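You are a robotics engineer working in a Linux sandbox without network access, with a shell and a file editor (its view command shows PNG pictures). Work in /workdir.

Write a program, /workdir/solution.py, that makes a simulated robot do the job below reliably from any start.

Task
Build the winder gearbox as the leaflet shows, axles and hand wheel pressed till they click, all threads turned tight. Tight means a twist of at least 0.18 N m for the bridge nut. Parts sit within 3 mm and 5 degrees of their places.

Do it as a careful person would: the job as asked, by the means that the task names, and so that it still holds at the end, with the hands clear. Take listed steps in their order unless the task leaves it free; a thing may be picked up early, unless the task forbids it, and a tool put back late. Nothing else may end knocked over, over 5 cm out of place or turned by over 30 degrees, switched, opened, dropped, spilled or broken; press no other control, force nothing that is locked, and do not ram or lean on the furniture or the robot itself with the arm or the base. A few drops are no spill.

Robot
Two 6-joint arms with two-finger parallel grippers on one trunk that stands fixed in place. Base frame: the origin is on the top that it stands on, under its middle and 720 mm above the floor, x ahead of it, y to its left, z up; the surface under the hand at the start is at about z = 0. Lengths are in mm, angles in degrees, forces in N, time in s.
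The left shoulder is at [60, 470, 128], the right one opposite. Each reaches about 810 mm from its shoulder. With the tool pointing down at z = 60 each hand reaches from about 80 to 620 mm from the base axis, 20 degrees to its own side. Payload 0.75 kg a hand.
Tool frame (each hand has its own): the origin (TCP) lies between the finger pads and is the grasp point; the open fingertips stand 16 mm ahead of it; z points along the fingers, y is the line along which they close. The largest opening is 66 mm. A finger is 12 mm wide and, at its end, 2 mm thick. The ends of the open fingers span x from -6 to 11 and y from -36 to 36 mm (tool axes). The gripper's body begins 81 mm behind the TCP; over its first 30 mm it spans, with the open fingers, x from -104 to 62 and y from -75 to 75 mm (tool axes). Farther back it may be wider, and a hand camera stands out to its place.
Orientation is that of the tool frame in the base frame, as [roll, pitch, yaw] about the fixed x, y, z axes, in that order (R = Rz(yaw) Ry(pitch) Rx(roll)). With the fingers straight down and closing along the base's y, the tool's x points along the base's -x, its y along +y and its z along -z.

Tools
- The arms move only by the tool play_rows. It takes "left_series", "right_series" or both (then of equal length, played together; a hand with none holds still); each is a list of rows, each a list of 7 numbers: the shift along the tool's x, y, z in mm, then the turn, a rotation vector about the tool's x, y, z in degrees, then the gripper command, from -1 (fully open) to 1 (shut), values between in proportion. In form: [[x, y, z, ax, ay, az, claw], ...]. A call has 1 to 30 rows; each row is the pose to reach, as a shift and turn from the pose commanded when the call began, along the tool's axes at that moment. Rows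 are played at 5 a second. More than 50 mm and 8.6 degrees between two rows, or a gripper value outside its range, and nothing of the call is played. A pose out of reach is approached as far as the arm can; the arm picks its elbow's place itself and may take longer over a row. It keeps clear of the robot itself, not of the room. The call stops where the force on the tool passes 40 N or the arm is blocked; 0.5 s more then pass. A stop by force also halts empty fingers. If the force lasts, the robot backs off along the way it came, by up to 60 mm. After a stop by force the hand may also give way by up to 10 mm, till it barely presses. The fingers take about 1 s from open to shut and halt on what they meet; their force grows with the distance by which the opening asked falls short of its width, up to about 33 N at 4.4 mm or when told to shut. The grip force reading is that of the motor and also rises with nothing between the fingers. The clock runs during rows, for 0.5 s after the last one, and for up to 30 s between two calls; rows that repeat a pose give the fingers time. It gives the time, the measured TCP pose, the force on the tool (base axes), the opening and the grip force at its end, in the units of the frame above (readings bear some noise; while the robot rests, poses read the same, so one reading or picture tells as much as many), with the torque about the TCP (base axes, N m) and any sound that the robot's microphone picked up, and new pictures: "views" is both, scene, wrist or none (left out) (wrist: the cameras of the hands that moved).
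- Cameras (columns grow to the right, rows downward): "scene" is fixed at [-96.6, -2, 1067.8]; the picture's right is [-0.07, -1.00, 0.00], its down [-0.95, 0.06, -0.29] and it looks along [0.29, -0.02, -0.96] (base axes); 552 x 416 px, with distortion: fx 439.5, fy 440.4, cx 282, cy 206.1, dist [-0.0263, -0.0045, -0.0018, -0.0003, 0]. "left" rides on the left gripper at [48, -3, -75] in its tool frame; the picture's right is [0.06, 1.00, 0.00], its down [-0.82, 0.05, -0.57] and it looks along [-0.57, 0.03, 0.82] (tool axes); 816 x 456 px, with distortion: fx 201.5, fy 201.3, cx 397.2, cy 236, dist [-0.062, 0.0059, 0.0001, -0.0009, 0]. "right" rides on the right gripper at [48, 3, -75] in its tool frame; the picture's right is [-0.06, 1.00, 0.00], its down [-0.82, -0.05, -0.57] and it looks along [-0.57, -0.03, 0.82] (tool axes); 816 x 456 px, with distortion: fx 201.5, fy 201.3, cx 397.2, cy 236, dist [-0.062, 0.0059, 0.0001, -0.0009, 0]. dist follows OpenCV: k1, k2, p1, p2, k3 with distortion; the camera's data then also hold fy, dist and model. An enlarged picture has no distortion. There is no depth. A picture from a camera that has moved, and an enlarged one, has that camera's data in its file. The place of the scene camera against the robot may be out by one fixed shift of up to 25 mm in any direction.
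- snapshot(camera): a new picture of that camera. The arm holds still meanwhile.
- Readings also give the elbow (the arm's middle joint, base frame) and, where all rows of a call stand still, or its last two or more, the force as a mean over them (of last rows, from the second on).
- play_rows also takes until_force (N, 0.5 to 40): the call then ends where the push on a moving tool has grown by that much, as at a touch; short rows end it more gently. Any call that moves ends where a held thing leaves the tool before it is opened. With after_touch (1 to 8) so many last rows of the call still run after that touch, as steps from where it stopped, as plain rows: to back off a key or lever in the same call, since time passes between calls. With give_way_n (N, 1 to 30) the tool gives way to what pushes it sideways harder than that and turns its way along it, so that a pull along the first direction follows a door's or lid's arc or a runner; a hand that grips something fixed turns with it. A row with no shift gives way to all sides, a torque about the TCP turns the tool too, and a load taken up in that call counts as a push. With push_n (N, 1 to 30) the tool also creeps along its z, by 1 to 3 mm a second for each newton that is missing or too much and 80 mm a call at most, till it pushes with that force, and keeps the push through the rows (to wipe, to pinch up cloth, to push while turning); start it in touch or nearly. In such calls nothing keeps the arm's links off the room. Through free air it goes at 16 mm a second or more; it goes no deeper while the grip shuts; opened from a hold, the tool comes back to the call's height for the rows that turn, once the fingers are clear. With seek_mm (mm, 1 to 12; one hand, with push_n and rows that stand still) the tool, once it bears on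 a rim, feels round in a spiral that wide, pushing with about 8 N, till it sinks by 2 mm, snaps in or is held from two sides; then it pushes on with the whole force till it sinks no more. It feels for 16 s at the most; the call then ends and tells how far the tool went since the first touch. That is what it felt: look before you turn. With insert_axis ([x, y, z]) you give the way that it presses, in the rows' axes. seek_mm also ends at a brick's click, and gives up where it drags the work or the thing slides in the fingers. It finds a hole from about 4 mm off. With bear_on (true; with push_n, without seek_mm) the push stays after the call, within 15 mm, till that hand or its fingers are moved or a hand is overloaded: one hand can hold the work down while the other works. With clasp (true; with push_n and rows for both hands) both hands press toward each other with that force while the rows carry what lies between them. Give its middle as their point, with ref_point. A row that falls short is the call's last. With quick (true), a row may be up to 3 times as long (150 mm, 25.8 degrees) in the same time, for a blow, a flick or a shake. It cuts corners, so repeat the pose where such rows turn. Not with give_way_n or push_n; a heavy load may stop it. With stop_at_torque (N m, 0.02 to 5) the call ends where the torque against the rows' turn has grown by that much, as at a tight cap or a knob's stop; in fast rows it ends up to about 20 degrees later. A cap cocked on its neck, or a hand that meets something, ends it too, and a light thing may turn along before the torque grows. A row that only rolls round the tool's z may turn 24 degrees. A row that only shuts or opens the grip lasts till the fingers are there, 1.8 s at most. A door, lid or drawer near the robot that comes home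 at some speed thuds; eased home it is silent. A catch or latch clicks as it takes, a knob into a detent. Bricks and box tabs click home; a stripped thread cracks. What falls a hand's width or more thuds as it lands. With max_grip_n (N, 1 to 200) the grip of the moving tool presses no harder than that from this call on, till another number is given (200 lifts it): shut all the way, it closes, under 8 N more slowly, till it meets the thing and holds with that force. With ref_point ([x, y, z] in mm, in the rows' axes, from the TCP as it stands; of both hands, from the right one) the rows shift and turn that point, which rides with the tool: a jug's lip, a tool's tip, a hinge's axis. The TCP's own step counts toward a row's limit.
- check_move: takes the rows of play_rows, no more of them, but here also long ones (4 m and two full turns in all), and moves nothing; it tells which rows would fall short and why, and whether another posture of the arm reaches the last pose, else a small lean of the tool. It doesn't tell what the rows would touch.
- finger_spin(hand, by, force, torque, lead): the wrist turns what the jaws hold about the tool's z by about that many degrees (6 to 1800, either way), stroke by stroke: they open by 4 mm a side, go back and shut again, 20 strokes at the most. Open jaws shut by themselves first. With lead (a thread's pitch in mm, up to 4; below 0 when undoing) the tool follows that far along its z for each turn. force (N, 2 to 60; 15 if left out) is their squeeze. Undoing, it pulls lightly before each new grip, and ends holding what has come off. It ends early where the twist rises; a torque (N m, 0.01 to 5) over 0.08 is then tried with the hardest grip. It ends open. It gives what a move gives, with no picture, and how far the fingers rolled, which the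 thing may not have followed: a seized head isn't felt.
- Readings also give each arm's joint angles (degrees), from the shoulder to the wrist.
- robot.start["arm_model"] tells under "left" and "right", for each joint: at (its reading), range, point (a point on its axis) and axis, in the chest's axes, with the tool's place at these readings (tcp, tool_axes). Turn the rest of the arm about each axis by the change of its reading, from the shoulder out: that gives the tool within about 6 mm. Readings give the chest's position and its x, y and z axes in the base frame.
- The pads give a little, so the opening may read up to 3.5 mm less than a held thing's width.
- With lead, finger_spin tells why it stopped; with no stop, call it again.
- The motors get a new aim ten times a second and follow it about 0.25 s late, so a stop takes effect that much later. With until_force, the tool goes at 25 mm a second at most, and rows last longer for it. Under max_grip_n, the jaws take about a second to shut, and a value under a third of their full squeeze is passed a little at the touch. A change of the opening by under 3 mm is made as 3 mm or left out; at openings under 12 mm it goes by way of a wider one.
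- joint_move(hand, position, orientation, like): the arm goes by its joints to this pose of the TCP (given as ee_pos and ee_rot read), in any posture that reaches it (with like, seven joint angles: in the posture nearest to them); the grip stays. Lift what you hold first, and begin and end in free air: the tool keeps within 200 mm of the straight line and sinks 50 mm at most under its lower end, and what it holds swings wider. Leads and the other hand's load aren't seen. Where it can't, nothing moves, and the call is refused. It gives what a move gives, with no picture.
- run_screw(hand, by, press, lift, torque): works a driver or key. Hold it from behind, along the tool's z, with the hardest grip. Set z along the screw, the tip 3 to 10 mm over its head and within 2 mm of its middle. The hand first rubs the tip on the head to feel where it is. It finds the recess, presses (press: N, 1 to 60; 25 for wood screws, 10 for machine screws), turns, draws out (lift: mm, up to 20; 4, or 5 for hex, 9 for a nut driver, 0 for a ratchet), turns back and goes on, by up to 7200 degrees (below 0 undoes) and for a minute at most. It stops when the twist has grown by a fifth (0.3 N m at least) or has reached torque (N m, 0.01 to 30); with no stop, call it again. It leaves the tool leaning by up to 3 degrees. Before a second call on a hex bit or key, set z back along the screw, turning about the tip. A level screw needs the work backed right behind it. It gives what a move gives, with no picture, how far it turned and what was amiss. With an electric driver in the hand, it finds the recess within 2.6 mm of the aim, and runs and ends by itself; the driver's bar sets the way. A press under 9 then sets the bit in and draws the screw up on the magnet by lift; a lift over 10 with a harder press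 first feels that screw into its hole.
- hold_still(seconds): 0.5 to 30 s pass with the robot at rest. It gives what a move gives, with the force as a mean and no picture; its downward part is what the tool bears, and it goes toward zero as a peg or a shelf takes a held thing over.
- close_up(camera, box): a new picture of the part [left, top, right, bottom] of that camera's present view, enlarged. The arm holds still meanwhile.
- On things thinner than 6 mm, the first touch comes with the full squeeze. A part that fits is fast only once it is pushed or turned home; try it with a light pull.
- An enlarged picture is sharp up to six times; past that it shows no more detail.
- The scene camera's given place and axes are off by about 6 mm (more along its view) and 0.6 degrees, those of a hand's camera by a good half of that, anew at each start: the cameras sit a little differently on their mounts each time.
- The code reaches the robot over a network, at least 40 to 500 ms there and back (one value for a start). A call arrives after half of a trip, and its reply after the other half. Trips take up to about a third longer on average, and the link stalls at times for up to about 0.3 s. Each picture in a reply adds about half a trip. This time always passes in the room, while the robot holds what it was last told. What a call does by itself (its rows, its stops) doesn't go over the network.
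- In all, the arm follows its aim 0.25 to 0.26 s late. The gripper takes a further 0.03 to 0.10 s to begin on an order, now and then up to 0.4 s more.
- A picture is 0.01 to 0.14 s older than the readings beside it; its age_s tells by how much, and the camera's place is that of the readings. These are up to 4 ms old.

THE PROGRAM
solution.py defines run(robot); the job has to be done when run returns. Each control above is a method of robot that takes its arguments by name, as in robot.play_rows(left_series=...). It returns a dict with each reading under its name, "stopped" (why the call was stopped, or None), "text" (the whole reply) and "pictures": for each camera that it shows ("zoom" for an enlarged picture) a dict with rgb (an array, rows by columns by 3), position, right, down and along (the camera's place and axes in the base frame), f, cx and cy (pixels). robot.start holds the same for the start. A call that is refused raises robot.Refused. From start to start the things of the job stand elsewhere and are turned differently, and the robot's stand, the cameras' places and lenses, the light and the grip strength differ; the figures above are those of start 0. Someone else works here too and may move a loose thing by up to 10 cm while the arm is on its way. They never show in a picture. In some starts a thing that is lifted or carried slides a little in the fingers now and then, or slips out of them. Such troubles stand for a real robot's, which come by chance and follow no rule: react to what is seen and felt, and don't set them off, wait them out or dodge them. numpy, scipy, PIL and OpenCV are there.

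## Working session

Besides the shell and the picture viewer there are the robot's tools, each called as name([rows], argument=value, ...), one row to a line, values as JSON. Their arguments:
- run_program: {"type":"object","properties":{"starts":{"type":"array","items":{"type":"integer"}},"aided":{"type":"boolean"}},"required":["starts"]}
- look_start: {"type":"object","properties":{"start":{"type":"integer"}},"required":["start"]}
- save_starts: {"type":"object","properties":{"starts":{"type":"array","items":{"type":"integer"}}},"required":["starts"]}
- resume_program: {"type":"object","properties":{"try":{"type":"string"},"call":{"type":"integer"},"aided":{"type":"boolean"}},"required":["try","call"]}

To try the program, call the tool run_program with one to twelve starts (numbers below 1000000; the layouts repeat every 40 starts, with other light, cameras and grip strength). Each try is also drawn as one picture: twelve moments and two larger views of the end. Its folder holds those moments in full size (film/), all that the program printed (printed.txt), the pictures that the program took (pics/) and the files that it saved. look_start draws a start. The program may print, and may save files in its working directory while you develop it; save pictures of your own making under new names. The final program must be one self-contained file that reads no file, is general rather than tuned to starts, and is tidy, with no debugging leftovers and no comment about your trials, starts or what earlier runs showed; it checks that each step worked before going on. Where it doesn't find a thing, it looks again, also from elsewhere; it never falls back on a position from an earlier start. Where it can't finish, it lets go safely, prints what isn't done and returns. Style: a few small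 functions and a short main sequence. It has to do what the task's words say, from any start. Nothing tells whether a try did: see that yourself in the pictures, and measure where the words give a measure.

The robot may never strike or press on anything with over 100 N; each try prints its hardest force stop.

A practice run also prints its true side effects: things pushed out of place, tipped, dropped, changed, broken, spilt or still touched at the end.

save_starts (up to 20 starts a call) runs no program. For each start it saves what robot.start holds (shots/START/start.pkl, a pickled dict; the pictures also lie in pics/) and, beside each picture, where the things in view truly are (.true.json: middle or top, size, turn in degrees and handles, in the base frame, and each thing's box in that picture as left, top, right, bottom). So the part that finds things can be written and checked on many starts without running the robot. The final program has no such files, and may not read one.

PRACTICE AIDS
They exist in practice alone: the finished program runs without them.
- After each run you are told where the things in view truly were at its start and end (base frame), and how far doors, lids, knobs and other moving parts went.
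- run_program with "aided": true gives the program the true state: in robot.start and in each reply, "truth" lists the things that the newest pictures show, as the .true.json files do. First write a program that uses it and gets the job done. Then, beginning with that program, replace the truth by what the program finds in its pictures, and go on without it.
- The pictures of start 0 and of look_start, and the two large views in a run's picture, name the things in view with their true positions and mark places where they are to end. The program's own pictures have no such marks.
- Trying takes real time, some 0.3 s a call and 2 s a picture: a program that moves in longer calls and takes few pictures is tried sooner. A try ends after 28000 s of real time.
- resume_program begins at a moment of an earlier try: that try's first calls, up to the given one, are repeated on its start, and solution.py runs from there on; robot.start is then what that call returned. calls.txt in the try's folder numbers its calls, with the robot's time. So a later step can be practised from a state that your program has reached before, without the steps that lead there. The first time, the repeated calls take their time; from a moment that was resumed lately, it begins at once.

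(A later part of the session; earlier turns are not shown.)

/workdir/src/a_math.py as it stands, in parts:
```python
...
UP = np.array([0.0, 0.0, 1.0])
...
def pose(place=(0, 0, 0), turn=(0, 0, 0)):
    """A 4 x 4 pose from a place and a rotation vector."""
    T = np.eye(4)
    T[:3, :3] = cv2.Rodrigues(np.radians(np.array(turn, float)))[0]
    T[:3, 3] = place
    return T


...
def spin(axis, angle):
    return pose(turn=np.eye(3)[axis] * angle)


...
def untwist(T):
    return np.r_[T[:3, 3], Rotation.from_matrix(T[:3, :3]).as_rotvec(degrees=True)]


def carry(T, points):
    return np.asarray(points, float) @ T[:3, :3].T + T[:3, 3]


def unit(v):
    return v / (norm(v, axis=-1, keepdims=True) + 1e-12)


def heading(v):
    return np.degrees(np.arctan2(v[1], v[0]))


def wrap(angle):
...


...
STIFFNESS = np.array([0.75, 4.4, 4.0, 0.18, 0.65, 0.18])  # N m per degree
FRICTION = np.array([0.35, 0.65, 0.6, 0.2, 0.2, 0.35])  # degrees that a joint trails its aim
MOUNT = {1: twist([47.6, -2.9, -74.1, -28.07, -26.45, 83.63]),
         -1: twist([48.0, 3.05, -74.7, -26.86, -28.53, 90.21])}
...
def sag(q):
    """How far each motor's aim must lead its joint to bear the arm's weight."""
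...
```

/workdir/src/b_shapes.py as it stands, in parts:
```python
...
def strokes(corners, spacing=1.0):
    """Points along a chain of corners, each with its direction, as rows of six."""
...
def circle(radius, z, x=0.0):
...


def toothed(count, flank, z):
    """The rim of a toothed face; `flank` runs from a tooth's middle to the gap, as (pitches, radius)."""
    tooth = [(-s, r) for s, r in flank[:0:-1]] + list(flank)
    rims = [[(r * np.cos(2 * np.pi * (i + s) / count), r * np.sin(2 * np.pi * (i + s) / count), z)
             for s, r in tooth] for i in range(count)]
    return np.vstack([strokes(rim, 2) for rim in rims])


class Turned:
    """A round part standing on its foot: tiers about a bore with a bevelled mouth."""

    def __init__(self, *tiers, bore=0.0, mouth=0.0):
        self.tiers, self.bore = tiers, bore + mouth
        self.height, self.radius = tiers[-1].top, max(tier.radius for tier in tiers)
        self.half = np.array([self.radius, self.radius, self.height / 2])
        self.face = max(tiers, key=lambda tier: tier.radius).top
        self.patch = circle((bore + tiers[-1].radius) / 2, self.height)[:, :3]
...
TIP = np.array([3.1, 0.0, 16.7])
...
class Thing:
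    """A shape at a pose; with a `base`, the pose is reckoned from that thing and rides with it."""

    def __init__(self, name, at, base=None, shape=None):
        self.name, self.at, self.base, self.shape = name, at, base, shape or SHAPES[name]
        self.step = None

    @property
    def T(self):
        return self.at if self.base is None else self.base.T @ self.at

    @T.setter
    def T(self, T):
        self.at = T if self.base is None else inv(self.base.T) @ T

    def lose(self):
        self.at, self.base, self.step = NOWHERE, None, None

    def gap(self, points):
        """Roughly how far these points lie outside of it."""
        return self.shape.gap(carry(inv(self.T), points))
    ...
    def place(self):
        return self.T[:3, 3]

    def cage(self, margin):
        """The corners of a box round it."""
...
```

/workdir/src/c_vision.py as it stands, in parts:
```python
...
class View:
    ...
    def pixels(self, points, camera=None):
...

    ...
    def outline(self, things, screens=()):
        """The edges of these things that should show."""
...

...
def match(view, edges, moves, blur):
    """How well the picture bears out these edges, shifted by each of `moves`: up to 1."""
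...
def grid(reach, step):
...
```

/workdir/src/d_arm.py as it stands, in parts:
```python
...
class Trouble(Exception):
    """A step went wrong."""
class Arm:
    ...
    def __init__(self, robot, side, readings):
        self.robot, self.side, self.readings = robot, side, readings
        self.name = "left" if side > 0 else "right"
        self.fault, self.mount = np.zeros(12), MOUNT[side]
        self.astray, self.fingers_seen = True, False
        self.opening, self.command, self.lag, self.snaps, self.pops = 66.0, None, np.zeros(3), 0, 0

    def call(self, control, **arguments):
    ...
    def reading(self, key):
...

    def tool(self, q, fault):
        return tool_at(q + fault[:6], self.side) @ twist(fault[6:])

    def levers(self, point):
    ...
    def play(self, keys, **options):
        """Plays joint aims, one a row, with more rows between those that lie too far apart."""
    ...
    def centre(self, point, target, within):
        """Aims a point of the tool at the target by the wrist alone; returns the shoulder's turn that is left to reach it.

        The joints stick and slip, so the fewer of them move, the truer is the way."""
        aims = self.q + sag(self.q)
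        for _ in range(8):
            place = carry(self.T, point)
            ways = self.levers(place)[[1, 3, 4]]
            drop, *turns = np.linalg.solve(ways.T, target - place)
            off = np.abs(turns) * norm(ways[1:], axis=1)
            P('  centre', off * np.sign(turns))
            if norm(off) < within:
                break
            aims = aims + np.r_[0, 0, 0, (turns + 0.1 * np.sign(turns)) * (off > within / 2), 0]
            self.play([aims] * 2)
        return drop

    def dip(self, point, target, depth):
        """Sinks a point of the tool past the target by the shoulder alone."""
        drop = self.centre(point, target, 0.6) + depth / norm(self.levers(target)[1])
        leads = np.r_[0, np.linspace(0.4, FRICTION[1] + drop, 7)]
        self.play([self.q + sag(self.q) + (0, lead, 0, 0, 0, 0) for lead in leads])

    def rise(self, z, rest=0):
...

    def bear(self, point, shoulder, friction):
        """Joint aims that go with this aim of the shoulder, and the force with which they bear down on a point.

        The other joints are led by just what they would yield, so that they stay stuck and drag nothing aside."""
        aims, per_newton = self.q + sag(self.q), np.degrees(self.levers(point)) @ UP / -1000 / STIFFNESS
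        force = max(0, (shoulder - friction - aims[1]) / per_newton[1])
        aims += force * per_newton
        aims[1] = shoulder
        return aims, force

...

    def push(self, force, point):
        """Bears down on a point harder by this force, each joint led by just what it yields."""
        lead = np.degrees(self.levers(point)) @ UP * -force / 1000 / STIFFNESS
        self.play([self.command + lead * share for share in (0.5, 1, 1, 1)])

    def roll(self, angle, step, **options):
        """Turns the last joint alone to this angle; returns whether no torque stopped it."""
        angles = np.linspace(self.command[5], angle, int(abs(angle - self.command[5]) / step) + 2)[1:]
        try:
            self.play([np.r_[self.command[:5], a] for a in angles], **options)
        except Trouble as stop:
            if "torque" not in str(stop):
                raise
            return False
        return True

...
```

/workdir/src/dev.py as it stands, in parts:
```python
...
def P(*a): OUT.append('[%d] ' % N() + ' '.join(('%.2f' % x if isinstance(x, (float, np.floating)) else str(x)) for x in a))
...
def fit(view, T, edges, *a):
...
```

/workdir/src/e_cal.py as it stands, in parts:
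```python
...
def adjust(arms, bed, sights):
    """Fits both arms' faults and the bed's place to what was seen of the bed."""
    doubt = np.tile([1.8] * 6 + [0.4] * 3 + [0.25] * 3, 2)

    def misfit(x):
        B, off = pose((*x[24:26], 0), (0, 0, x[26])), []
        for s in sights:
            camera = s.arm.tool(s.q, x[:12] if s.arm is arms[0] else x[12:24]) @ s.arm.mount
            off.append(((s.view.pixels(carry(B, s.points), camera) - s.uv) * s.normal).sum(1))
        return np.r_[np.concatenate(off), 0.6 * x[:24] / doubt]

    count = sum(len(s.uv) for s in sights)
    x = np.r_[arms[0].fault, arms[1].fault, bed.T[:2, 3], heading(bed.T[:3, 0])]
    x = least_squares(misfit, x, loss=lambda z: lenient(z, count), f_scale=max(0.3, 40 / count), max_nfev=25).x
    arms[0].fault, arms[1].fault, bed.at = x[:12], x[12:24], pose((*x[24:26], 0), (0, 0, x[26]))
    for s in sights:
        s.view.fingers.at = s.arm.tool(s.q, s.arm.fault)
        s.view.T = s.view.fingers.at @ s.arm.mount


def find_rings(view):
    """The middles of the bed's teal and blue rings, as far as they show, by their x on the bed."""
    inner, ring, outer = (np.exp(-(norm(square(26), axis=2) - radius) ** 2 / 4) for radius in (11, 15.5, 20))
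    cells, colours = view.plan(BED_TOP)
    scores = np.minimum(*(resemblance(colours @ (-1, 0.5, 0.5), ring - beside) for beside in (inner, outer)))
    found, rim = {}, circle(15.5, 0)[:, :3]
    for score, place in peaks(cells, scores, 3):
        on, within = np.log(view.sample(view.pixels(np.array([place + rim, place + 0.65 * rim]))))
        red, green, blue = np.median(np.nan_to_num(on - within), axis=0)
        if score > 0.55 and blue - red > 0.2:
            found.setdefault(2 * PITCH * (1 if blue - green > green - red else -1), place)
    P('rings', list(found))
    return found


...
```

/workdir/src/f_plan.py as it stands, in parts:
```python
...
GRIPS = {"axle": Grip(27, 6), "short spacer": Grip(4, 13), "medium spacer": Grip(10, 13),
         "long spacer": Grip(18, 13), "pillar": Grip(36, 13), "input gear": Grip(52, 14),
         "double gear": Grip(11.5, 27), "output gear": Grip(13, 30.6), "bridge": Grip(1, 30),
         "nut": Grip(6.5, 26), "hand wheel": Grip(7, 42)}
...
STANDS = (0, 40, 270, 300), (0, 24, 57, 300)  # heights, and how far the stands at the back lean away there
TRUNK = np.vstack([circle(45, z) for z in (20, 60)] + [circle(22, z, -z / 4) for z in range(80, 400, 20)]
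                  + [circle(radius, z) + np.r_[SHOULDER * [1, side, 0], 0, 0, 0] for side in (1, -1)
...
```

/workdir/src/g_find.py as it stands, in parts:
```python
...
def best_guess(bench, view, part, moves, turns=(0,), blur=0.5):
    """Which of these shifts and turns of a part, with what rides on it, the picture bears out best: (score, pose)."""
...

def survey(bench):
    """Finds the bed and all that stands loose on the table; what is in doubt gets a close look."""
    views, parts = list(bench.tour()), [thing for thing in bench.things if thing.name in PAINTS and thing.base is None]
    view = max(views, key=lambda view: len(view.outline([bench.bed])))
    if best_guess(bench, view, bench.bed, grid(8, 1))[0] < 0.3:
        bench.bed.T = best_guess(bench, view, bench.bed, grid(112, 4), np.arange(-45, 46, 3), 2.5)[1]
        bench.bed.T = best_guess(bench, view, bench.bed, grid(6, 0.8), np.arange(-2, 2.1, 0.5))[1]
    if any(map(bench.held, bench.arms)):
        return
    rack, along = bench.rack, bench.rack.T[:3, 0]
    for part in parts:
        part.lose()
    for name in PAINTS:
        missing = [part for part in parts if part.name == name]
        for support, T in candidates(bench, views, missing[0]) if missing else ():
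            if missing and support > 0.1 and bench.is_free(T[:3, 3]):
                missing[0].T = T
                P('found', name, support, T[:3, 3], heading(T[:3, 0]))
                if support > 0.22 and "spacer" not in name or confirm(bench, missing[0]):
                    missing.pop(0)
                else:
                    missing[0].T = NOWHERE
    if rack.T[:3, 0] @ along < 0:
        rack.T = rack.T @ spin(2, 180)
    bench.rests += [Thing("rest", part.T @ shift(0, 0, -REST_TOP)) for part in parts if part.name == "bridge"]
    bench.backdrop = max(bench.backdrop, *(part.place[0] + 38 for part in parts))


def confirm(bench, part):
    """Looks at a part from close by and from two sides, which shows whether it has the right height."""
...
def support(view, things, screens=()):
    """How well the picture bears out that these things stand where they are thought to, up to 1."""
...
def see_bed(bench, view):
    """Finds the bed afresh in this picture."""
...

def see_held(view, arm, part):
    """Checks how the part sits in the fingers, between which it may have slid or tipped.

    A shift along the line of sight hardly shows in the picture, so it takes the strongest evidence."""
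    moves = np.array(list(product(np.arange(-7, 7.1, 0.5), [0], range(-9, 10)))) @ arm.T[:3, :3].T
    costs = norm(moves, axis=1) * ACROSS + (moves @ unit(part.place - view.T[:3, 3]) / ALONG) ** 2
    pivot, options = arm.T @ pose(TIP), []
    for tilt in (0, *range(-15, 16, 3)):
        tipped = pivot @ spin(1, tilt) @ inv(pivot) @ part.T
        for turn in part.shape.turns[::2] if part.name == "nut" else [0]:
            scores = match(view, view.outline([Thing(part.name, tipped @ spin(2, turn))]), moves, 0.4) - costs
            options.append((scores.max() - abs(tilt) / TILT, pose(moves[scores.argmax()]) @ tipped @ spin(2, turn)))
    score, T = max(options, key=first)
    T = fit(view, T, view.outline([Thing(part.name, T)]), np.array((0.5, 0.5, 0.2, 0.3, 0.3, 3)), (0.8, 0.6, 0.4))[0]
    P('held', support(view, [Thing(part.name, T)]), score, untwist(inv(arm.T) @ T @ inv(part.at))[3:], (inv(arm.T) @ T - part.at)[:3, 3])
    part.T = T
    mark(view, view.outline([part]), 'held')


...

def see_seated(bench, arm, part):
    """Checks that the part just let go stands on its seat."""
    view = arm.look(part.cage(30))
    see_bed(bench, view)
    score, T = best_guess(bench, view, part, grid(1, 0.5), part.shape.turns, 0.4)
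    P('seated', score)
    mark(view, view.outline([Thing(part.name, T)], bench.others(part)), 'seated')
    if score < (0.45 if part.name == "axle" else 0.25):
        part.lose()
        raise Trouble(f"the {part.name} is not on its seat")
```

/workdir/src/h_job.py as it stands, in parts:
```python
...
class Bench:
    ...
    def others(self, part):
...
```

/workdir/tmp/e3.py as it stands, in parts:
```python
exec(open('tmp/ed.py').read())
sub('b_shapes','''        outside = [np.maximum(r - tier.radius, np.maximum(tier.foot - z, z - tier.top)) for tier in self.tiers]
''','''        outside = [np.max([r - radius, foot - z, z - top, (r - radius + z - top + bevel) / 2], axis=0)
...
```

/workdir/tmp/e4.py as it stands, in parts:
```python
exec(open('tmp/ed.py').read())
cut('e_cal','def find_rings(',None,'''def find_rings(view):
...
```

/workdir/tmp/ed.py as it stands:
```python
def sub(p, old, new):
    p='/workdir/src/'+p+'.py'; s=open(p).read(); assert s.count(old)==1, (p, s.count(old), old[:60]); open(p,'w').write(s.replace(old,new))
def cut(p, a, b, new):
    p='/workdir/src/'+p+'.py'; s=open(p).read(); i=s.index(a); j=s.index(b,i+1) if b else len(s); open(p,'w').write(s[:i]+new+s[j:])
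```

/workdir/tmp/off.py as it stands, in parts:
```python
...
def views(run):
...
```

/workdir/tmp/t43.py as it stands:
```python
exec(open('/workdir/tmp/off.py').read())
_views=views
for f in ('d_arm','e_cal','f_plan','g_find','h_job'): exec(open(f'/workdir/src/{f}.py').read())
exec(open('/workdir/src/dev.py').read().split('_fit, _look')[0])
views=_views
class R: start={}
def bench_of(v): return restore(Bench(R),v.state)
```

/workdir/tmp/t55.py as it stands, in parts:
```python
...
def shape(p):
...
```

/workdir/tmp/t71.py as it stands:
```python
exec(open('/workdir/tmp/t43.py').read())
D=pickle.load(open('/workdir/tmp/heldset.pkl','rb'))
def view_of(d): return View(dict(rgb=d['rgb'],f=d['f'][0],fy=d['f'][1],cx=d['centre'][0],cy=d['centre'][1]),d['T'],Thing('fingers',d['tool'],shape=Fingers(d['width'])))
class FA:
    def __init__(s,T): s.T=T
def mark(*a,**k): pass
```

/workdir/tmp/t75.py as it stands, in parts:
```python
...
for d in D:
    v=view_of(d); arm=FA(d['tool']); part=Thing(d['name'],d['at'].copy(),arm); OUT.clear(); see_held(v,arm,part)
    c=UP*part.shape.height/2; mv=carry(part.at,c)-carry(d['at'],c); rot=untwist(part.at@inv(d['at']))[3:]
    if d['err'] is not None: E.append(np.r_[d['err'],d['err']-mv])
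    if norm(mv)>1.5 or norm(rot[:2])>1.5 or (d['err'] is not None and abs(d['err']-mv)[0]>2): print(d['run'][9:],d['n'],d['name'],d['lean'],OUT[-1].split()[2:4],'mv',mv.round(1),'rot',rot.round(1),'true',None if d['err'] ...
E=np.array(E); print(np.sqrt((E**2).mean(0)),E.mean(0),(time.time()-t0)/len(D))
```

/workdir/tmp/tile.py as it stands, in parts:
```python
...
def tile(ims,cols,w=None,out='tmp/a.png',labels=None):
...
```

```bash
cd /workdir && cat > tmp/e5.py <<'EOF'
exec(open('tmp/ed.py').read())
sub('e_cal','(1 if blue - green > green - red else -1)','(1 if blue - green > 0.3 * (blue - red) else -1)')
sub('e_cal','''    doubt = np.tile([1.8] * 6 + [0.4] * 3 + [0.25] * 3, 2)
''','''    doubt, yaw = np.tile([1.8] * 6 + [0.4] * 3 + [0.25] * 3, 2), heading(bed.T[:3, 0])
''')
sub('e_cal','0.6 * x[:24] / doubt]','0.6 * x[:24] / doubt, 0.1 * (x[26] - yaw)]')
sub('e_cal','bed.T[:2, 3], heading(bed.T[:3, 0])]','bed.T[:2, 3], yaw]')

# ---- arm
sub('d_arm','''        self.opening, self.command, self.lag, self.snaps, self.pops = 66.0, None, np.zeros(3), 0, 0
''','''        self.opening, self.command, self.lag, self.slack = 66.0, None, np.zeros(3), np.zeros(6)
        self.snaps, self.pops = 0, 0
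''')
sub('d_arm','''    def tool(self, q, fault):''','''    @property
    def repose(self):
        """The aims under which the arm stays where it is and pushes on nothing."""
        return self.q + sag(self.q) + self.slack

    def tool(self, q, fault):''')
sub('d_arm','''        aims = self.q + sag(self.q)
        for _ in range(8):''','''        aims = np.where(WRIST, self.command, self.repose)
        for _ in range(8):''')
sub('d_arm','''        leads = np.r_[0, np.linspace(0.4, FRICTION[1] + drop, 7)]
        self.play([self.q + sag(self.q) + (0, lead, 0, 0, 0, 0) for lead in leads])
''','''        self.slack = WRIST * (self.command - self.q - sag(self.q))
        self.play([self.repose + (0, lead, 0, 0, 0, 0) for lead in (0, *np.linspace(0.4, FRICTION[1] + drop, 7))])
''')
cut('d_arm','    def bear(self','    def push(self','''    def bear(self, base, point, shoulder, friction):
        """Joint aims that go with this aim of the shoulder, and the force with which they bear down on a point.

        The other joints are led from `base` by just what they would yield, so that they drag nothing aside."""
        per_newton = np.degrees(self.levers(point)) @ UP / -1000 / STIFFNESS
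        force = max(0, (shoulder - friction - self.repose[1]) / per_newton[1])
        aims = base + force * per_newton
        aims[1] = shoulder
        return aims, force

    def click(self, point, most, limp=False):
        """Bears down ever harder till it snaps; returns False if nothing was there to bear on.

        A limp wrist goes along with whatever pushes the fingertips aside."""
        snaps, force, base, floor = self.snaps, 0, self.repose, carry(self.T, TIP)[2] - 8
        shoulder = max(self.command[1], base[1] + FRICTION[1])
        while self.snaps == snaps and force < most and self.reading("ft_force")[2] < 33:
            if carry(self.T, TIP)[2] < floor:
                return False
            shoulder += 0.35
            aims, force = self.bear(np.where(WRIST * limp, self.repose, base), point, shoulder, FRICTION[1])
            q0 = self.q
            self.play([aims] * 3)
            P('  bear', force, self.q - q0, self.reading('ft_force'), self.reading('moment'), carry(self.T, TIP) - point)
        P('click', self.snaps - snaps, force, self.reading('ft_force'), carry(self.T, TIP) - point)
        return True

    def ease(self, point):
        """Takes the load off the way it came, and lifts by the shoulder alone."""
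        start, end = self.command[1] - 2 * FRICTION[1], self.repose[1] - FRICTION[1] - 1
        q0 = self.q
        self.play([self.bear(self.repose, point, shoulder, -FRICTION[1])[0] for shoulder in np.linspace(start, end, 8)])
        P('  ease', self.q - q0, self.reading('ft_force'), carry(self.T, TIP) - point)

''')
sub('d_arm','''        """Turns the last joint alone to this angle; returns whether no torque stopped it."""''','''        """Turns the last joint alone to this angle; returns whether no torque stopped it."""''')
sub('a_math','MOUNT = {1:','WRIST = np.array([0, 0, 0, 1, 1, 1])\nMOUNT = {1:')

# ---- planning
sub('f_plan','TRUNK = np.vstack([circle(45, z) for z in (20, 60)]','TRUNK = np.vstack([circle(45, z) for z in (20, 60, 100, 130)]')

# ---- finding
cut('g_find','''    view = max(views, key=lambda view: len(view.outline([bench.bed])))
    if best''','''    if any(map(bench.held''','''    find_bed_again(bench, views)
''')
sub('g_find','def survey(bench):','''def find_bed_again(bench, views):
    """Looks for the bed farther off if no picture shows it in its place."""
    bed, before = bench.bed, bench.bed.T
    if max(best_guess(bench, view, bed, grid(8, 1))[0] for view in views) < 0.3:
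        view = max(views, key=lambda view: len(view.outline([bed])))
        bed.T = best_guess(bench, view, bed, grid(112, 4), np.arange(-45, 46, 3), 2.5)[1]
        score, T = best_guess(bench, view, bed, grid(6, 0.8), np.arange(-2, 2.1, 0.5))
        bed.T = T if score > 0.3 else before


def survey(bench):''')
sub('g_find','''if support > 0.22 and "spacer" not in name or confirm(bench, missing[0]):''','''if support > 0.22 and "spacer" not in name or name in GRIPS and confirm(bench, missing[0]):''')
cut('g_find','def see_held(','def see_seated(','''def see_held(bench, view, part):
    """Checks how the part sits in the fingers, between which it may have slid, tipped or turned.

    A shift along the line of sight hardly shows in the picture, so it takes the strongest evidence."""
    hand, options = part.base.T, []
    before = part.at
    part.T = part.T @ inv(part.T) @ best_guess(bench, view, part, grid(1.5, 0.5), part.shape.turns)[1] if 0 else part.T
    moves = np.array(list(product(np.arange(-7, 7.1, 0.5), [0], range(-9, 10)))) @ hand[:3, :3].T
    costs = norm(moves, axis=1) / 33 + (moves @ unit(part.place - view.T[:3, 3]) / 12) ** 2
    for tilt, turn in product(range(-15, 16, 3), part.shape.turns if part.shape.toothed else [0]):
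        tipped = hand @ pose(TIP, (0, tilt, 0)) @ pose(-TIP) @ part.at @ spin(2, turn)
        scores = match(view, view.outline([Thing(part.name, tipped)]), moves, 0.4) - costs
        options.append((scores.max() - abs(tilt) / 50, pose(moves[scores.argmax()]) @ tipped))
    score, T = max(options, key=first)
    part.T = fit(view, T, view.outline([Thing(part.name, T)]), np.array([0.5, 0.5, 0.2, 0.3, 0.3, 3]), (0.8, 0.6, 0.4))[0]
    P('held', support(view, [part]), score, untwist(part.at @ inv(before))[3:], (part.at - before)[:3, 3])
    mark(view, view.outline([part]), 'held')


def see_top(bench, view, part):
    """How far the top of a standing axle leans off its place."""
    edges, moves = view.outline([part], bench.others(part)), grid(8, 0.4)
    edges = edges[edges[:, 2] > part.place[2] + part.shape.height - 8]
    return moves[(match(view, edges, moves, 0.4) - norm(moves, axis=1) / 100).argmax()]


''')
sub('g_find','''    part.T = part.T @ inv(part.T) @ best_guess(bench, view, part, grid(1.5, 0.5), part.shape.turns)[1] if 0 else part.T
''','')
sub('g_find','def see_held(bench, view, part):','def see_held(view, part):')
EOF
python3 tmp/e5.py; sed -i 's/see_held(v,arm,part)/see_held(v,part)/' tmp/t75.py; cat >> tmp/t75.py <<'EOF'
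EOF
sed -i 's/norm(rot\[:2\])>1.5 or/norm(rot[:2])>1.5 or "gear" in d["name"] or/' tmp/t75.py; python3 tmp/t75.py
```

```text
1 90 axle 0 ['0.64', '0.61'] mv [ 0.2 -0.  -1. ] rot [-0.1 -0.  -0. ] true [ 2.5 -1.5 -1.2]
1 172 axle 16 ['0.56', '0.52'] mv [ 0.2 -0.1 -1. ] rot [-0. -0.  0.] true [ 2.3 -0.3 -2.1]
1 274 axle 8 ['0.52', '0.56'] mv [ 0.2 -0.1  1. ] rot [-0.   0.1  0. ] true [ 2.5 -0.8 -0.8]
2 121 axle 24 ['0.59', '0.48'] mv [-1.7 -0.2  1. ] rot [-0.  -0.1 -0. ] true [-3.1  1.   1.3]
2 324 input gear 24 ['0.68', '0.66'] mv [ 0.1 -0.2 -0. ] rot [-0.   0.  -0.2] true [ 1.8  0.6 -1.1]
2 351 double gear 8 ['0.45', '0.44'] mv [ 0.1 -0.1 -0. ] rot [ 0.  -0.1  0.1] true [-0.5 -0.1  0.1]
2 390 double gear 0 ['0.50', '0.50'] mv [ 0.2 -0.1 -0. ] rot [  0.   -0.  -15.1] true [0.5 0.7 0.6]
2 421 double gear 0 ['0.48', '0.47'] mv [ 0.1 -0.1  0. ] rot [ 0.  -0.   0.1] true [-0.5 -1.4 -0. ]
2 472 output gear 0 ['0.64', '0.62'] mv [ 0.2 -0.1  0. ] rot [ 0.  -0.   0.2] true [-0.1 -0.2  0.9]
4 82 axle 24 ['0.60', '0.60'] mv [-0.3  0.  -0.1] rot [ 0.1  0.  -0. ] true [ 2.5 -0.7 -2.1]
4 110 axle -8 ['0.37', '0.31'] mv [3.5 0.1 1. ] rot [ 0. -0.  0.] true None
4 268 axle 0 ['0.61', '0.45'] mv [ 2.2 -0.  -1. ] rot [0. 3. 0.] true [ 0.7 -1.  -0.8]
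5 78 axle 24 ['0.73', '0.62'] mv [-2.3  0.  -0. ] rot [ 0.1 -0.  -0. ] true [-2.5  1.9 -1.2]
5 230 axle -8 ['0.50', '0.41'] mv [ 1.7 -0.1  1.1] rot [ 0.2 -3.   0.1] true [ 0.7 -0.2  0.6]
5 367 input gear 0 ['0.65', '0.63'] mv [ 0.2 -0.   0. ] rot [-0.  -0.  -0.1] true [ 2.2 -0.5 -0.6]
5 385 input gear 0 ['0.62', '0.61'] mv [ 0.2 -0.   0. ] rot [ 0.2 -0.  -0.1] true [ 1.9 -2.5  0.7]
5 405 double gear 8 ['0.48', '0.48'] mv [-0.2 -0.1 -0. ] rot [ -2.1  -0.  -15.1] true [ 0.7 -0.7 -0.5]
5 424 double gear 0 ['0.50', '0.48'] mv [ 0.1 -0.1  0. ] rot [ -0.    0.1 -26.7] true [ 0.7 -0.5  0.7]
5 468 double gear -16 ['0.52', '0.50'] mv [ 0.3 -0.1  0.1] rot [  4.1  -0.1 -14.2] true [ 0.1  1.4 -0.2]
5 542 output gear 0 ['0.63', '0.59'] mv [ 0.7 -0.   0.1] rot [  0.    0.  -11.9] true [ 0.7 -0.5  1.6]
5 803 pillar 0 ['0.75', '0.73'] mv [ 0.8 -0.1 -0. ] rot [0. 0. 0.] true [-3.5  0.4  1.9]
6 295 input gear 0 ['0.67', '0.64'] mv [-0.1 -0.1 -0. ] rot [-0.  -0.  -0.6] true [ 1.1 -0.9 -0.7]
6 313 double gear 0 ['0.45', '0.44'] mv [ 0.1 -0.1  0. ] rot [  0.1  -0.  -15.1] true [ 0.3 -0.6  0.8]
6 343 double gear 0 ['0.45', '0.44'] mv [ 0.1 -0.1  0. ] rot [-0.   0.   0.1] true [ 0.3 -0.7  0.5]
6 370 double gear -8 ['0.53', '0.49'] mv [-0.  -0.1  0.9] rot [-0. -0. -0.] true [-0.4  0.5 -0.3]
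6 412 output gear 0 ['0.60', '0.56'] mv [-0.1 -0.1  0.9] rot [-0.  -0.  -0.2] true [-0.   0.  -0.9]
6 460 output gear 0 ['0.56', '0.56'] mv [ 0.2 -0.   0.1] rot [ 0.  -0.  -0.1] true [-0.4  0.3  1.1]
7 158 axle 0 ['0.56', '0.54'] mv [-0.2 -0.  -0. ] rot [0.2 0.1 0. ] true [ 2.   0.2 -1.5]
7 182 axle 24 ['0.62', '0.54'] mv [-1.7  0.1 -1. ] rot [ 0.3  0.  -0.1] true [-1.3  2.  -0.7]
7 527 input gear 0 ['0.60', '0.59'] mv [0.2 0.1 0. ] rot [-0.1 -0.   0.4] true [-0.5 -1.2  0.6]
7 546 double gear 0 ['0.46', '0.44'] mv [-0.6  0.  -0. ] rot [-0.  -0.   0.1] true [-1.1 -1.   0.4]
7 578 double gear 0 ['0.52', '0.48'] mv [-0.1  0.   1. ] rot [ 0.  -0.   0.1] true [-0.5  0.   0.9]
7 608 double gear 0 ['0.51', '0.50'] mv [0.1 0.  0. ] rot [  0.1   0.  -15.2] true [-0.3  0.4  0.8]
7 643 output gear 0 ['0.65', '0.59'] mv [-0.5 -0.   0.9] rot [ 0.  -0.1 -0. ] true [ 0.   1.4 -0.1]
8 78 axle 24 ['0.53', '0.47'] mv [-1.6  0.   0. ] rot [ 0.  0. -0.] true [-1.4 -0.9  0.6]
8 324 input gear 0 ['0.68', '0.64'] mv [ 0.1 -0.1 -0. ] rot [-0.2 -0.1  1.4] true [ 0.2  0.  -2.1]
8 342 input gear 0 ['0.58', '0.56'] mv [ 0.  -0.2 -0. ] rot [ 0.2  0.  -0.6] true [-0.1 -0.1 -0.5]
8 367 double gear 0 ['0.47', '0.45'] mv [ 0.3 -0.2  0. ] rot [  0.   -0.1 -14.8] true [0.8 0.3 0.5]
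8 409 double gear 0 ['0.51', '0.48'] mv [ 0.2 -0.2 -0. ] rot [  0.   -0.  -15.2] true [ 0.9 -0.1  0.4]
8 438 double gear -8 ['0.49', '0.45'] mv [ 0.5 -0.2 -0. ] rot [  2.1  -0.1 -15. ] true [-0.1  0.1 -0.1]
8 531 output gear 0 ['0.65', '0.62'] mv [ 0.3 -0.2  0. ] rot [ 0.  -0.  -0.1] true [ 0.  -0.7  0.8]
[1.08 1.03 1.11 1.   1.03 1.05] [ 0.18 -0.09  0.24  0.09 -0.05  0.16] 0.39908198450432447
```

```bash
cd /workdir && cat > tmp/t82.py <<'EOF'
exec(open('/workdir/tmp/t71.py').read())
F=[]
for k in sys.argv[1:]:
    s,n=k.split(':'); d=[d for d in D if d['run'].endswith('t'+s) and d['n']==int(n)][0]; v=view_of(d)
    part=Thing(d['name'],d['at'].copy(),FA(d['tool'])); see_held(v,part)
    e=v.outline([part]); uv=v.pixels(e[:,:3])
    im=(255*((v.rgb[...,::-1]-8)/255)**.6).astype(np.uint8); k=2; im=cv2.resize(im,None,fx=k,fy=k,interpolation=cv2.INTER_CUBIC)
    for u in (uv+.25)*k: cv2.circle(im,(int(u[0]),int(u[1])),2,(0,255,0),-1)
    f=f'/workdir/tmp/h{s}_{n}.png'; cv2.imwrite(f,im[:,400:1300]); F.append(f)
os.system('python3 tmp/tile.py 2 800 '+' '.join(F))
EOF
python3 tmp/t82.py 2:351 2:390 8:438 8:531
```

```text
(no output)
```

View /workdir/tmp/a.png

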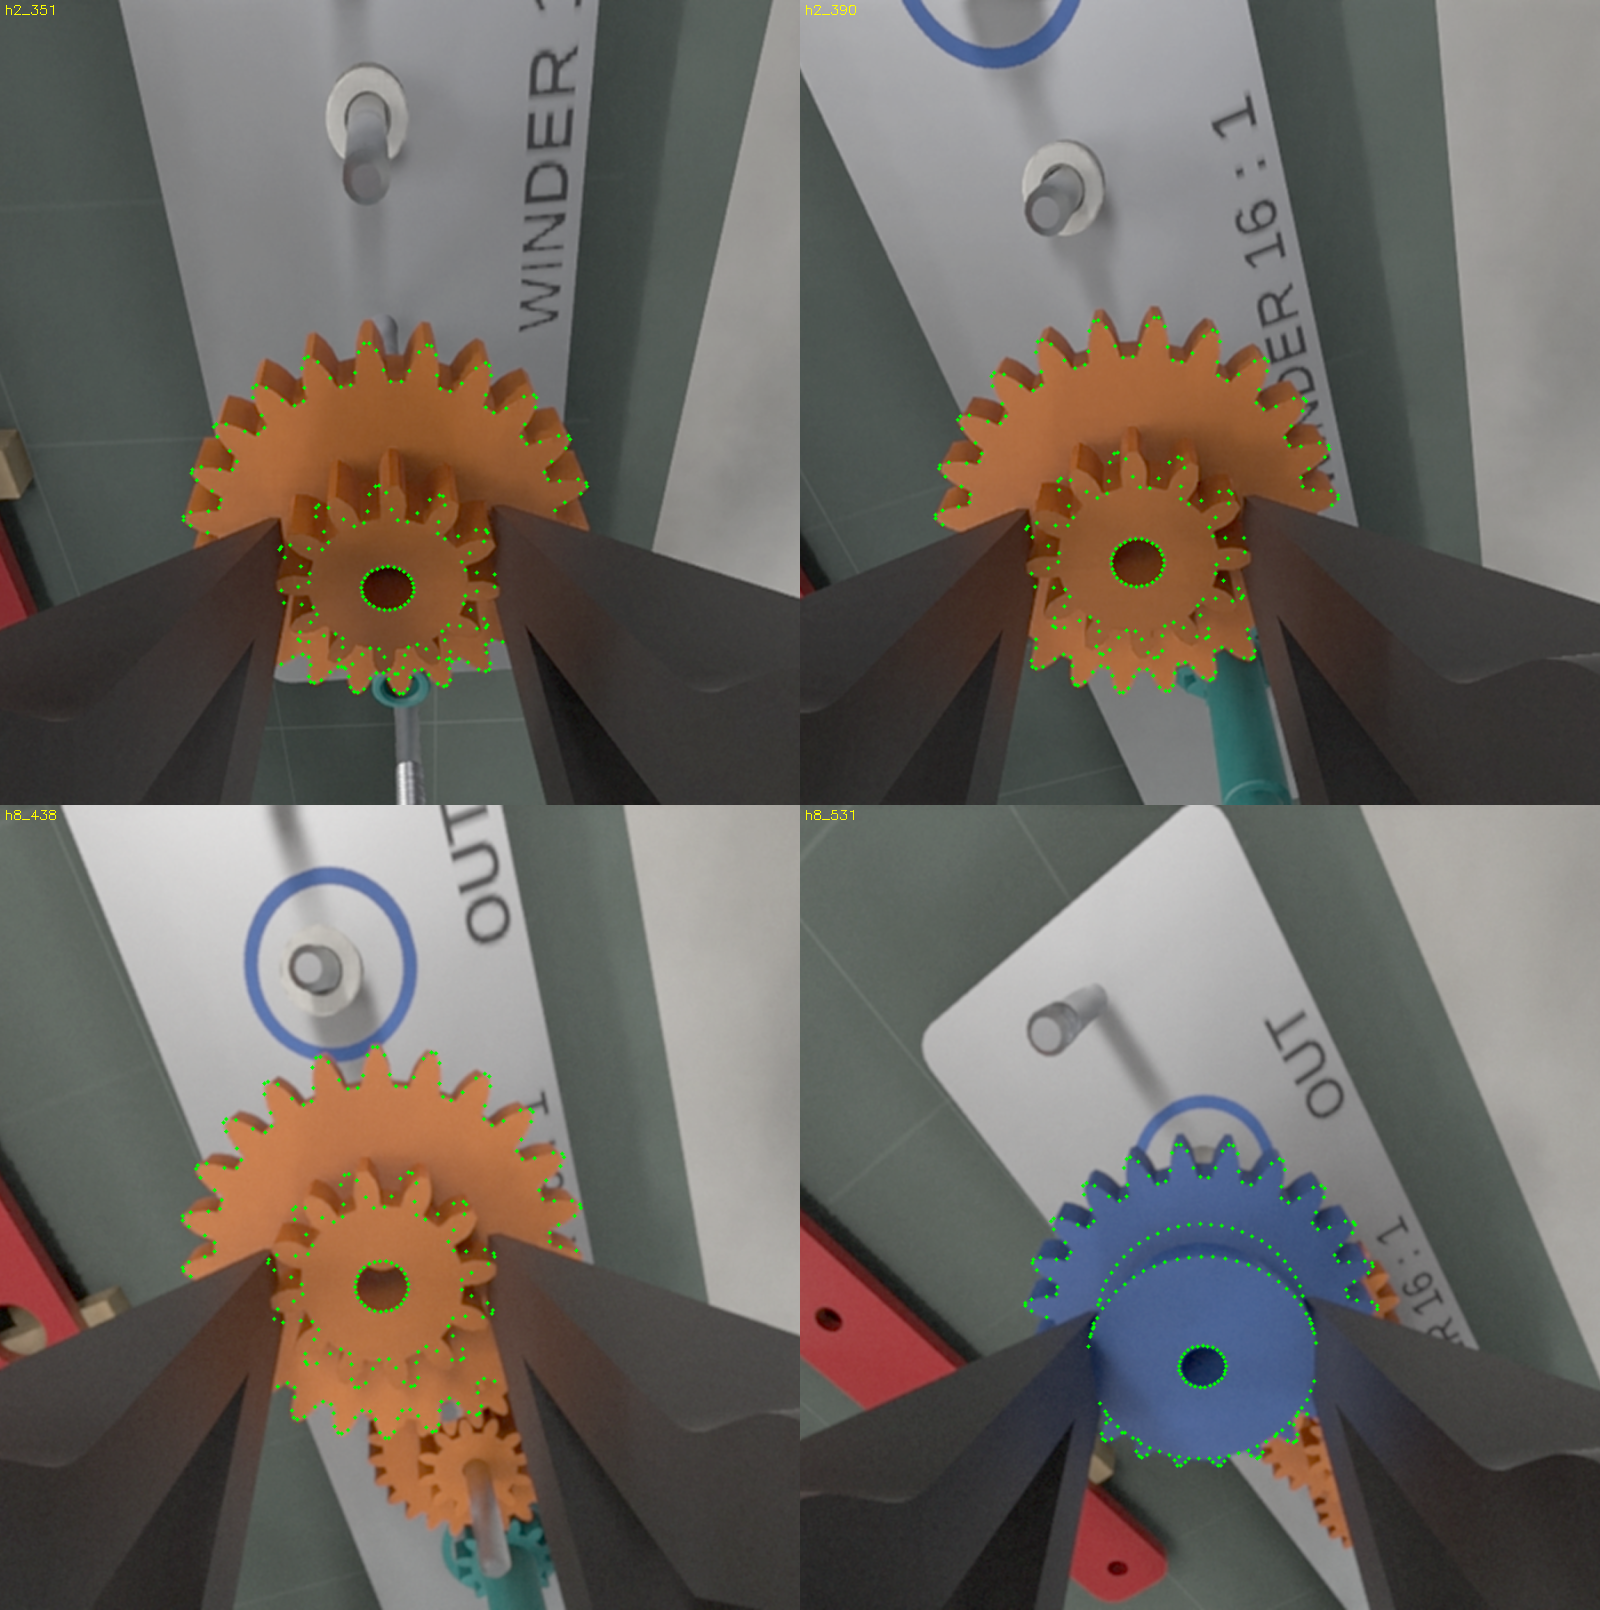

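```bash
cd /workdir && cat > tmp/e6.py <<'EOF'
exec(open('tmp/ed.py').read())
cut('b_shapes','def toothed(','class Turned','''def toothed(count, flank, z):
    """The rim of a toothed face with a gap at angle 0; `flank` runs from a tooth's middle on, as (pitches, radius)."""
    pitches, r = np.transpose([(-s, r) for s, r in flank[:0:-1]] + flank)
    angles = 2 * np.pi / count * (np.arange(count)[:, None] + 0.5 + pitches)
    return np.vstack([strokes(np.c_[r * np.cos(a), r * np.sin(a), z + 0 * a], 2) for a in angles])


''')
cut('g_find','def see_seated(',None,'''def see_seated(bench, arm, part):
    """Checks that the part just let go stands on its seat, and notes how its teeth stand."""
    view = arm.look(part.cage(30))
    see_bed(bench, view)
    score, T = best_guess(bench, view, part, grid(1 + 1.5 * part.shape.toothed, 0.5), part.shape.turns, 0.4)
    P('seated', score)
    if score < (0.45 if part.name == "axle" else 0.25):
        part.lose()
        raise Trouble(f"the {part.name} is not on its seat")
    if part.shape.toothed:
        edges = view.outline([Thing(part.name, T)], bench.others(part))
        T = fit(view, T, edges, np.array([1, 1, 0.5, 0.5, 0.5, 5]), (1, 0.6, 0.4))[0]
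        part.T = pose(part.place, (0, 0, heading(T[:3, 0])))
''')
EOF
python3 tmp/e6.py; python3 tmp/t75.py | grep gear | head -12
cat > tmp/t83.py <<'EOF'
exec(open('/workdir/tmp/t71.py').read())
import re
class A:
    def __init__(s,v): s.v=v
    def look(s,p): return s.v
for s in (2,5,6,7,8):
    run=f'048_start{s}'; out=open(f'/workdir/runs/{run}/out.txt').read(); alpha=None; beta=None
    for v in views(run):
        if v.who not in('see_seated','line_up'): continue
        b=bench_of(v)
        if v.who=='line_up':
            part=[t for t in b.things if t.base in b.arms][0]
            if 'gear' not in part.name: continue
            part.base=FA(v.tool); see_held(v,part); beta=heading((inv(b.bed.T)@part.T)[:3,0]); n0=v.n
        else:
            part=[t for t in b.things if t.step==b.last][0]
            if not part.shape.toothed: continue
            OUT.clear()
            try: see_seated(b,A(v),part)
            except Trouble as e: print(s,v.n,part.name,e,OUT); continue
            new=heading(part.at[:3,0]); tries=re.findall(r'\[(\d+)\] (-?\d+) \[',out); tries=[int(t) for n,t in tries if n0<int(n)<v.n]
            if alpha is not None and 'gear' in part.name: print(s,v.n,part.name,OUT[-1][-5:],'mismatch %.1f'%(wrap(24*(beta+(alpha+15)/2))/24),'tries',tries,'turned since %.1f'%(wrap(24*(new-beta))/24))
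            else: print(s,v.n,part.name,OUT[-1][-5:])
            alpha=new
EOF
python3 tmp/t83.py
```

```text
2 324 input gear 24 ['0.68', '0.66'] mv [ 0.1 -0.2 -0. ] rot [ -6.1   0.1 -13.9] true [ 1.8  0.6 -1.1]
2 351 double gear 8 ['0.71', '0.67'] mv [ 0.2 -0.1 -0. ] rot [-1.  -0.1 -7.3] true [-0.5 -0.1  0.1]
2 390 double gear 0 ['0.73', '0.72'] mv [ 0.2 -0.1 -0. ] rot [  0.1  -0.  -22.5] true [0.5 0.7 0.6]
2 421 double gear 0 ['0.68', '0.65'] mv [ 0.1 -0.1  0. ] rot [ 0.   0.  -7.4] true [-0.5 -1.4 -0. ]
2 472 output gear 0 ['0.64', '0.63'] mv [ 0.2 -0.1  0. ] rot [ 0.  -0.  -7.3] true [-0.1 -0.2  0.9]
5 367 input gear 0 ['0.66', '0.65'] mv [ 0.2 -0.   0. ] rot [ -0.    0.  -15.1] true [ 2.2 -0.5 -0.6]
5 385 input gear 0 ['0.62', '0.61'] mv [ 0.2 -0.   0. ] rot [  0.2  -0.1 -15.1] true [ 1.9 -2.5  0.7]
5 405 double gear 8 ['0.67', '0.65'] mv [-0.2 -0.  -0. ] rot [-1.1 -0.  -7.7] true [ 0.7 -0.7 -0.5]
5 424 double gear 0 ['0.70', '0.68'] mv [ 0.1 -0.1  0. ] rot [ -0.    0.1 -19.2] true [ 0.7 -0.5  0.7]
5 468 double gear -16 ['0.76', '0.72'] mv [-0.  -0.1  0.9] rot [  6.1  -0.1 -21.5] true [ 0.1  1.4 -0.2]
5 542 output gear 0 ['0.67', '0.59'] mv [ 0.4 -0.   1. ] rot [-0.   0.  -4.5] true [ 0.7 -0.5  1.6]
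6 295 input gear 0 ['0.67', '0.64'] mv [-0.1 -0.1 -0. ] rot [  0.   -0.1 -15.7] true [ 1.1 -0.9 -0.7]
2 340 input gear  0.75
2 366 double gear  0.71 mismatch 4.3 tries [] turned since -0.5
2 399 double gear  0.48 mismatch -5.2 tries [3, 6] turned since 5.7
2 428 double gear  0.74 mismatch 4.1 tries [] turned since -0.2
2 485 output gear  0.63 mismatch 6.8 tries [3, 6, 9, 12, 15, 9] turned since -6.7
2 887 nut  0.72
2 967 nut  0.80
5 393 input gear  0.69
5 413 double gear  0.74 mismatch 3.3 tries [] turned since -0.4
5 436 double gear  0.50 mismatch -7.3 tries [3, 6, 9] turned since -6.2
5 475 double gear  0.80 mismatch -1.9 tries [] turned since -0.5
5 562 output gear  0.66 mismatch 3.5 tries [3, 6, 9, 12, 15, 9] turned since 7.4
5 920 nut  0.75
5 1002 nut  0.66
6 302 input gear  0.61
6 320 double gear  0.67 mismatch -0.4 tries [] turned since 0.5
6 358 double gear  0.75 mismatch 1.6 tries [] turned since -0.4
6 385 double gear  0.49 mismatch 5.9 tries [3, 6, 9, 12, 15, 9] turned since -5.4
6 480 output gear  0.64 mismatch 5.6 tries [3, 6, 9, 12, 15] turned since 0.2
6 650 nut  0.83
6 741 nut  0.61
7 535 input gear  0.62
7 557 double gear  0.63 mismatch -7.3 tries [3, 6, 9, 12] turned since -4.4
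7 597 double gear  0.67 mismatch 0.1 tries [] turned since 1.1
7 617 double gear  0.68 mismatch -0.5 tries [] turned since -0.1
7 679 output gear  0.68 mismatch 6.8 tries [] turned since 1.8
7 895 nut  0.79
7 954 nut  0.77
8 355 input gear  0.68
8 383 double gear  0.58 mismatch -4.4 tries [3] turned since 1.8
8 416 double gear  0.62 mismatch -1.2 tries [] turned since -0.6
8 453 double gear  0.67 mismatch 7.1 tries [3, 6, 9, 12, 15, 9, 3] turned since 3.7
8 544 output gear  0.66 mismatch -5.8 tries [3, 6, 9, 12, 15, 9] turned since -6.8
8 732 nut  0.80
8 921 nut  0.66
```

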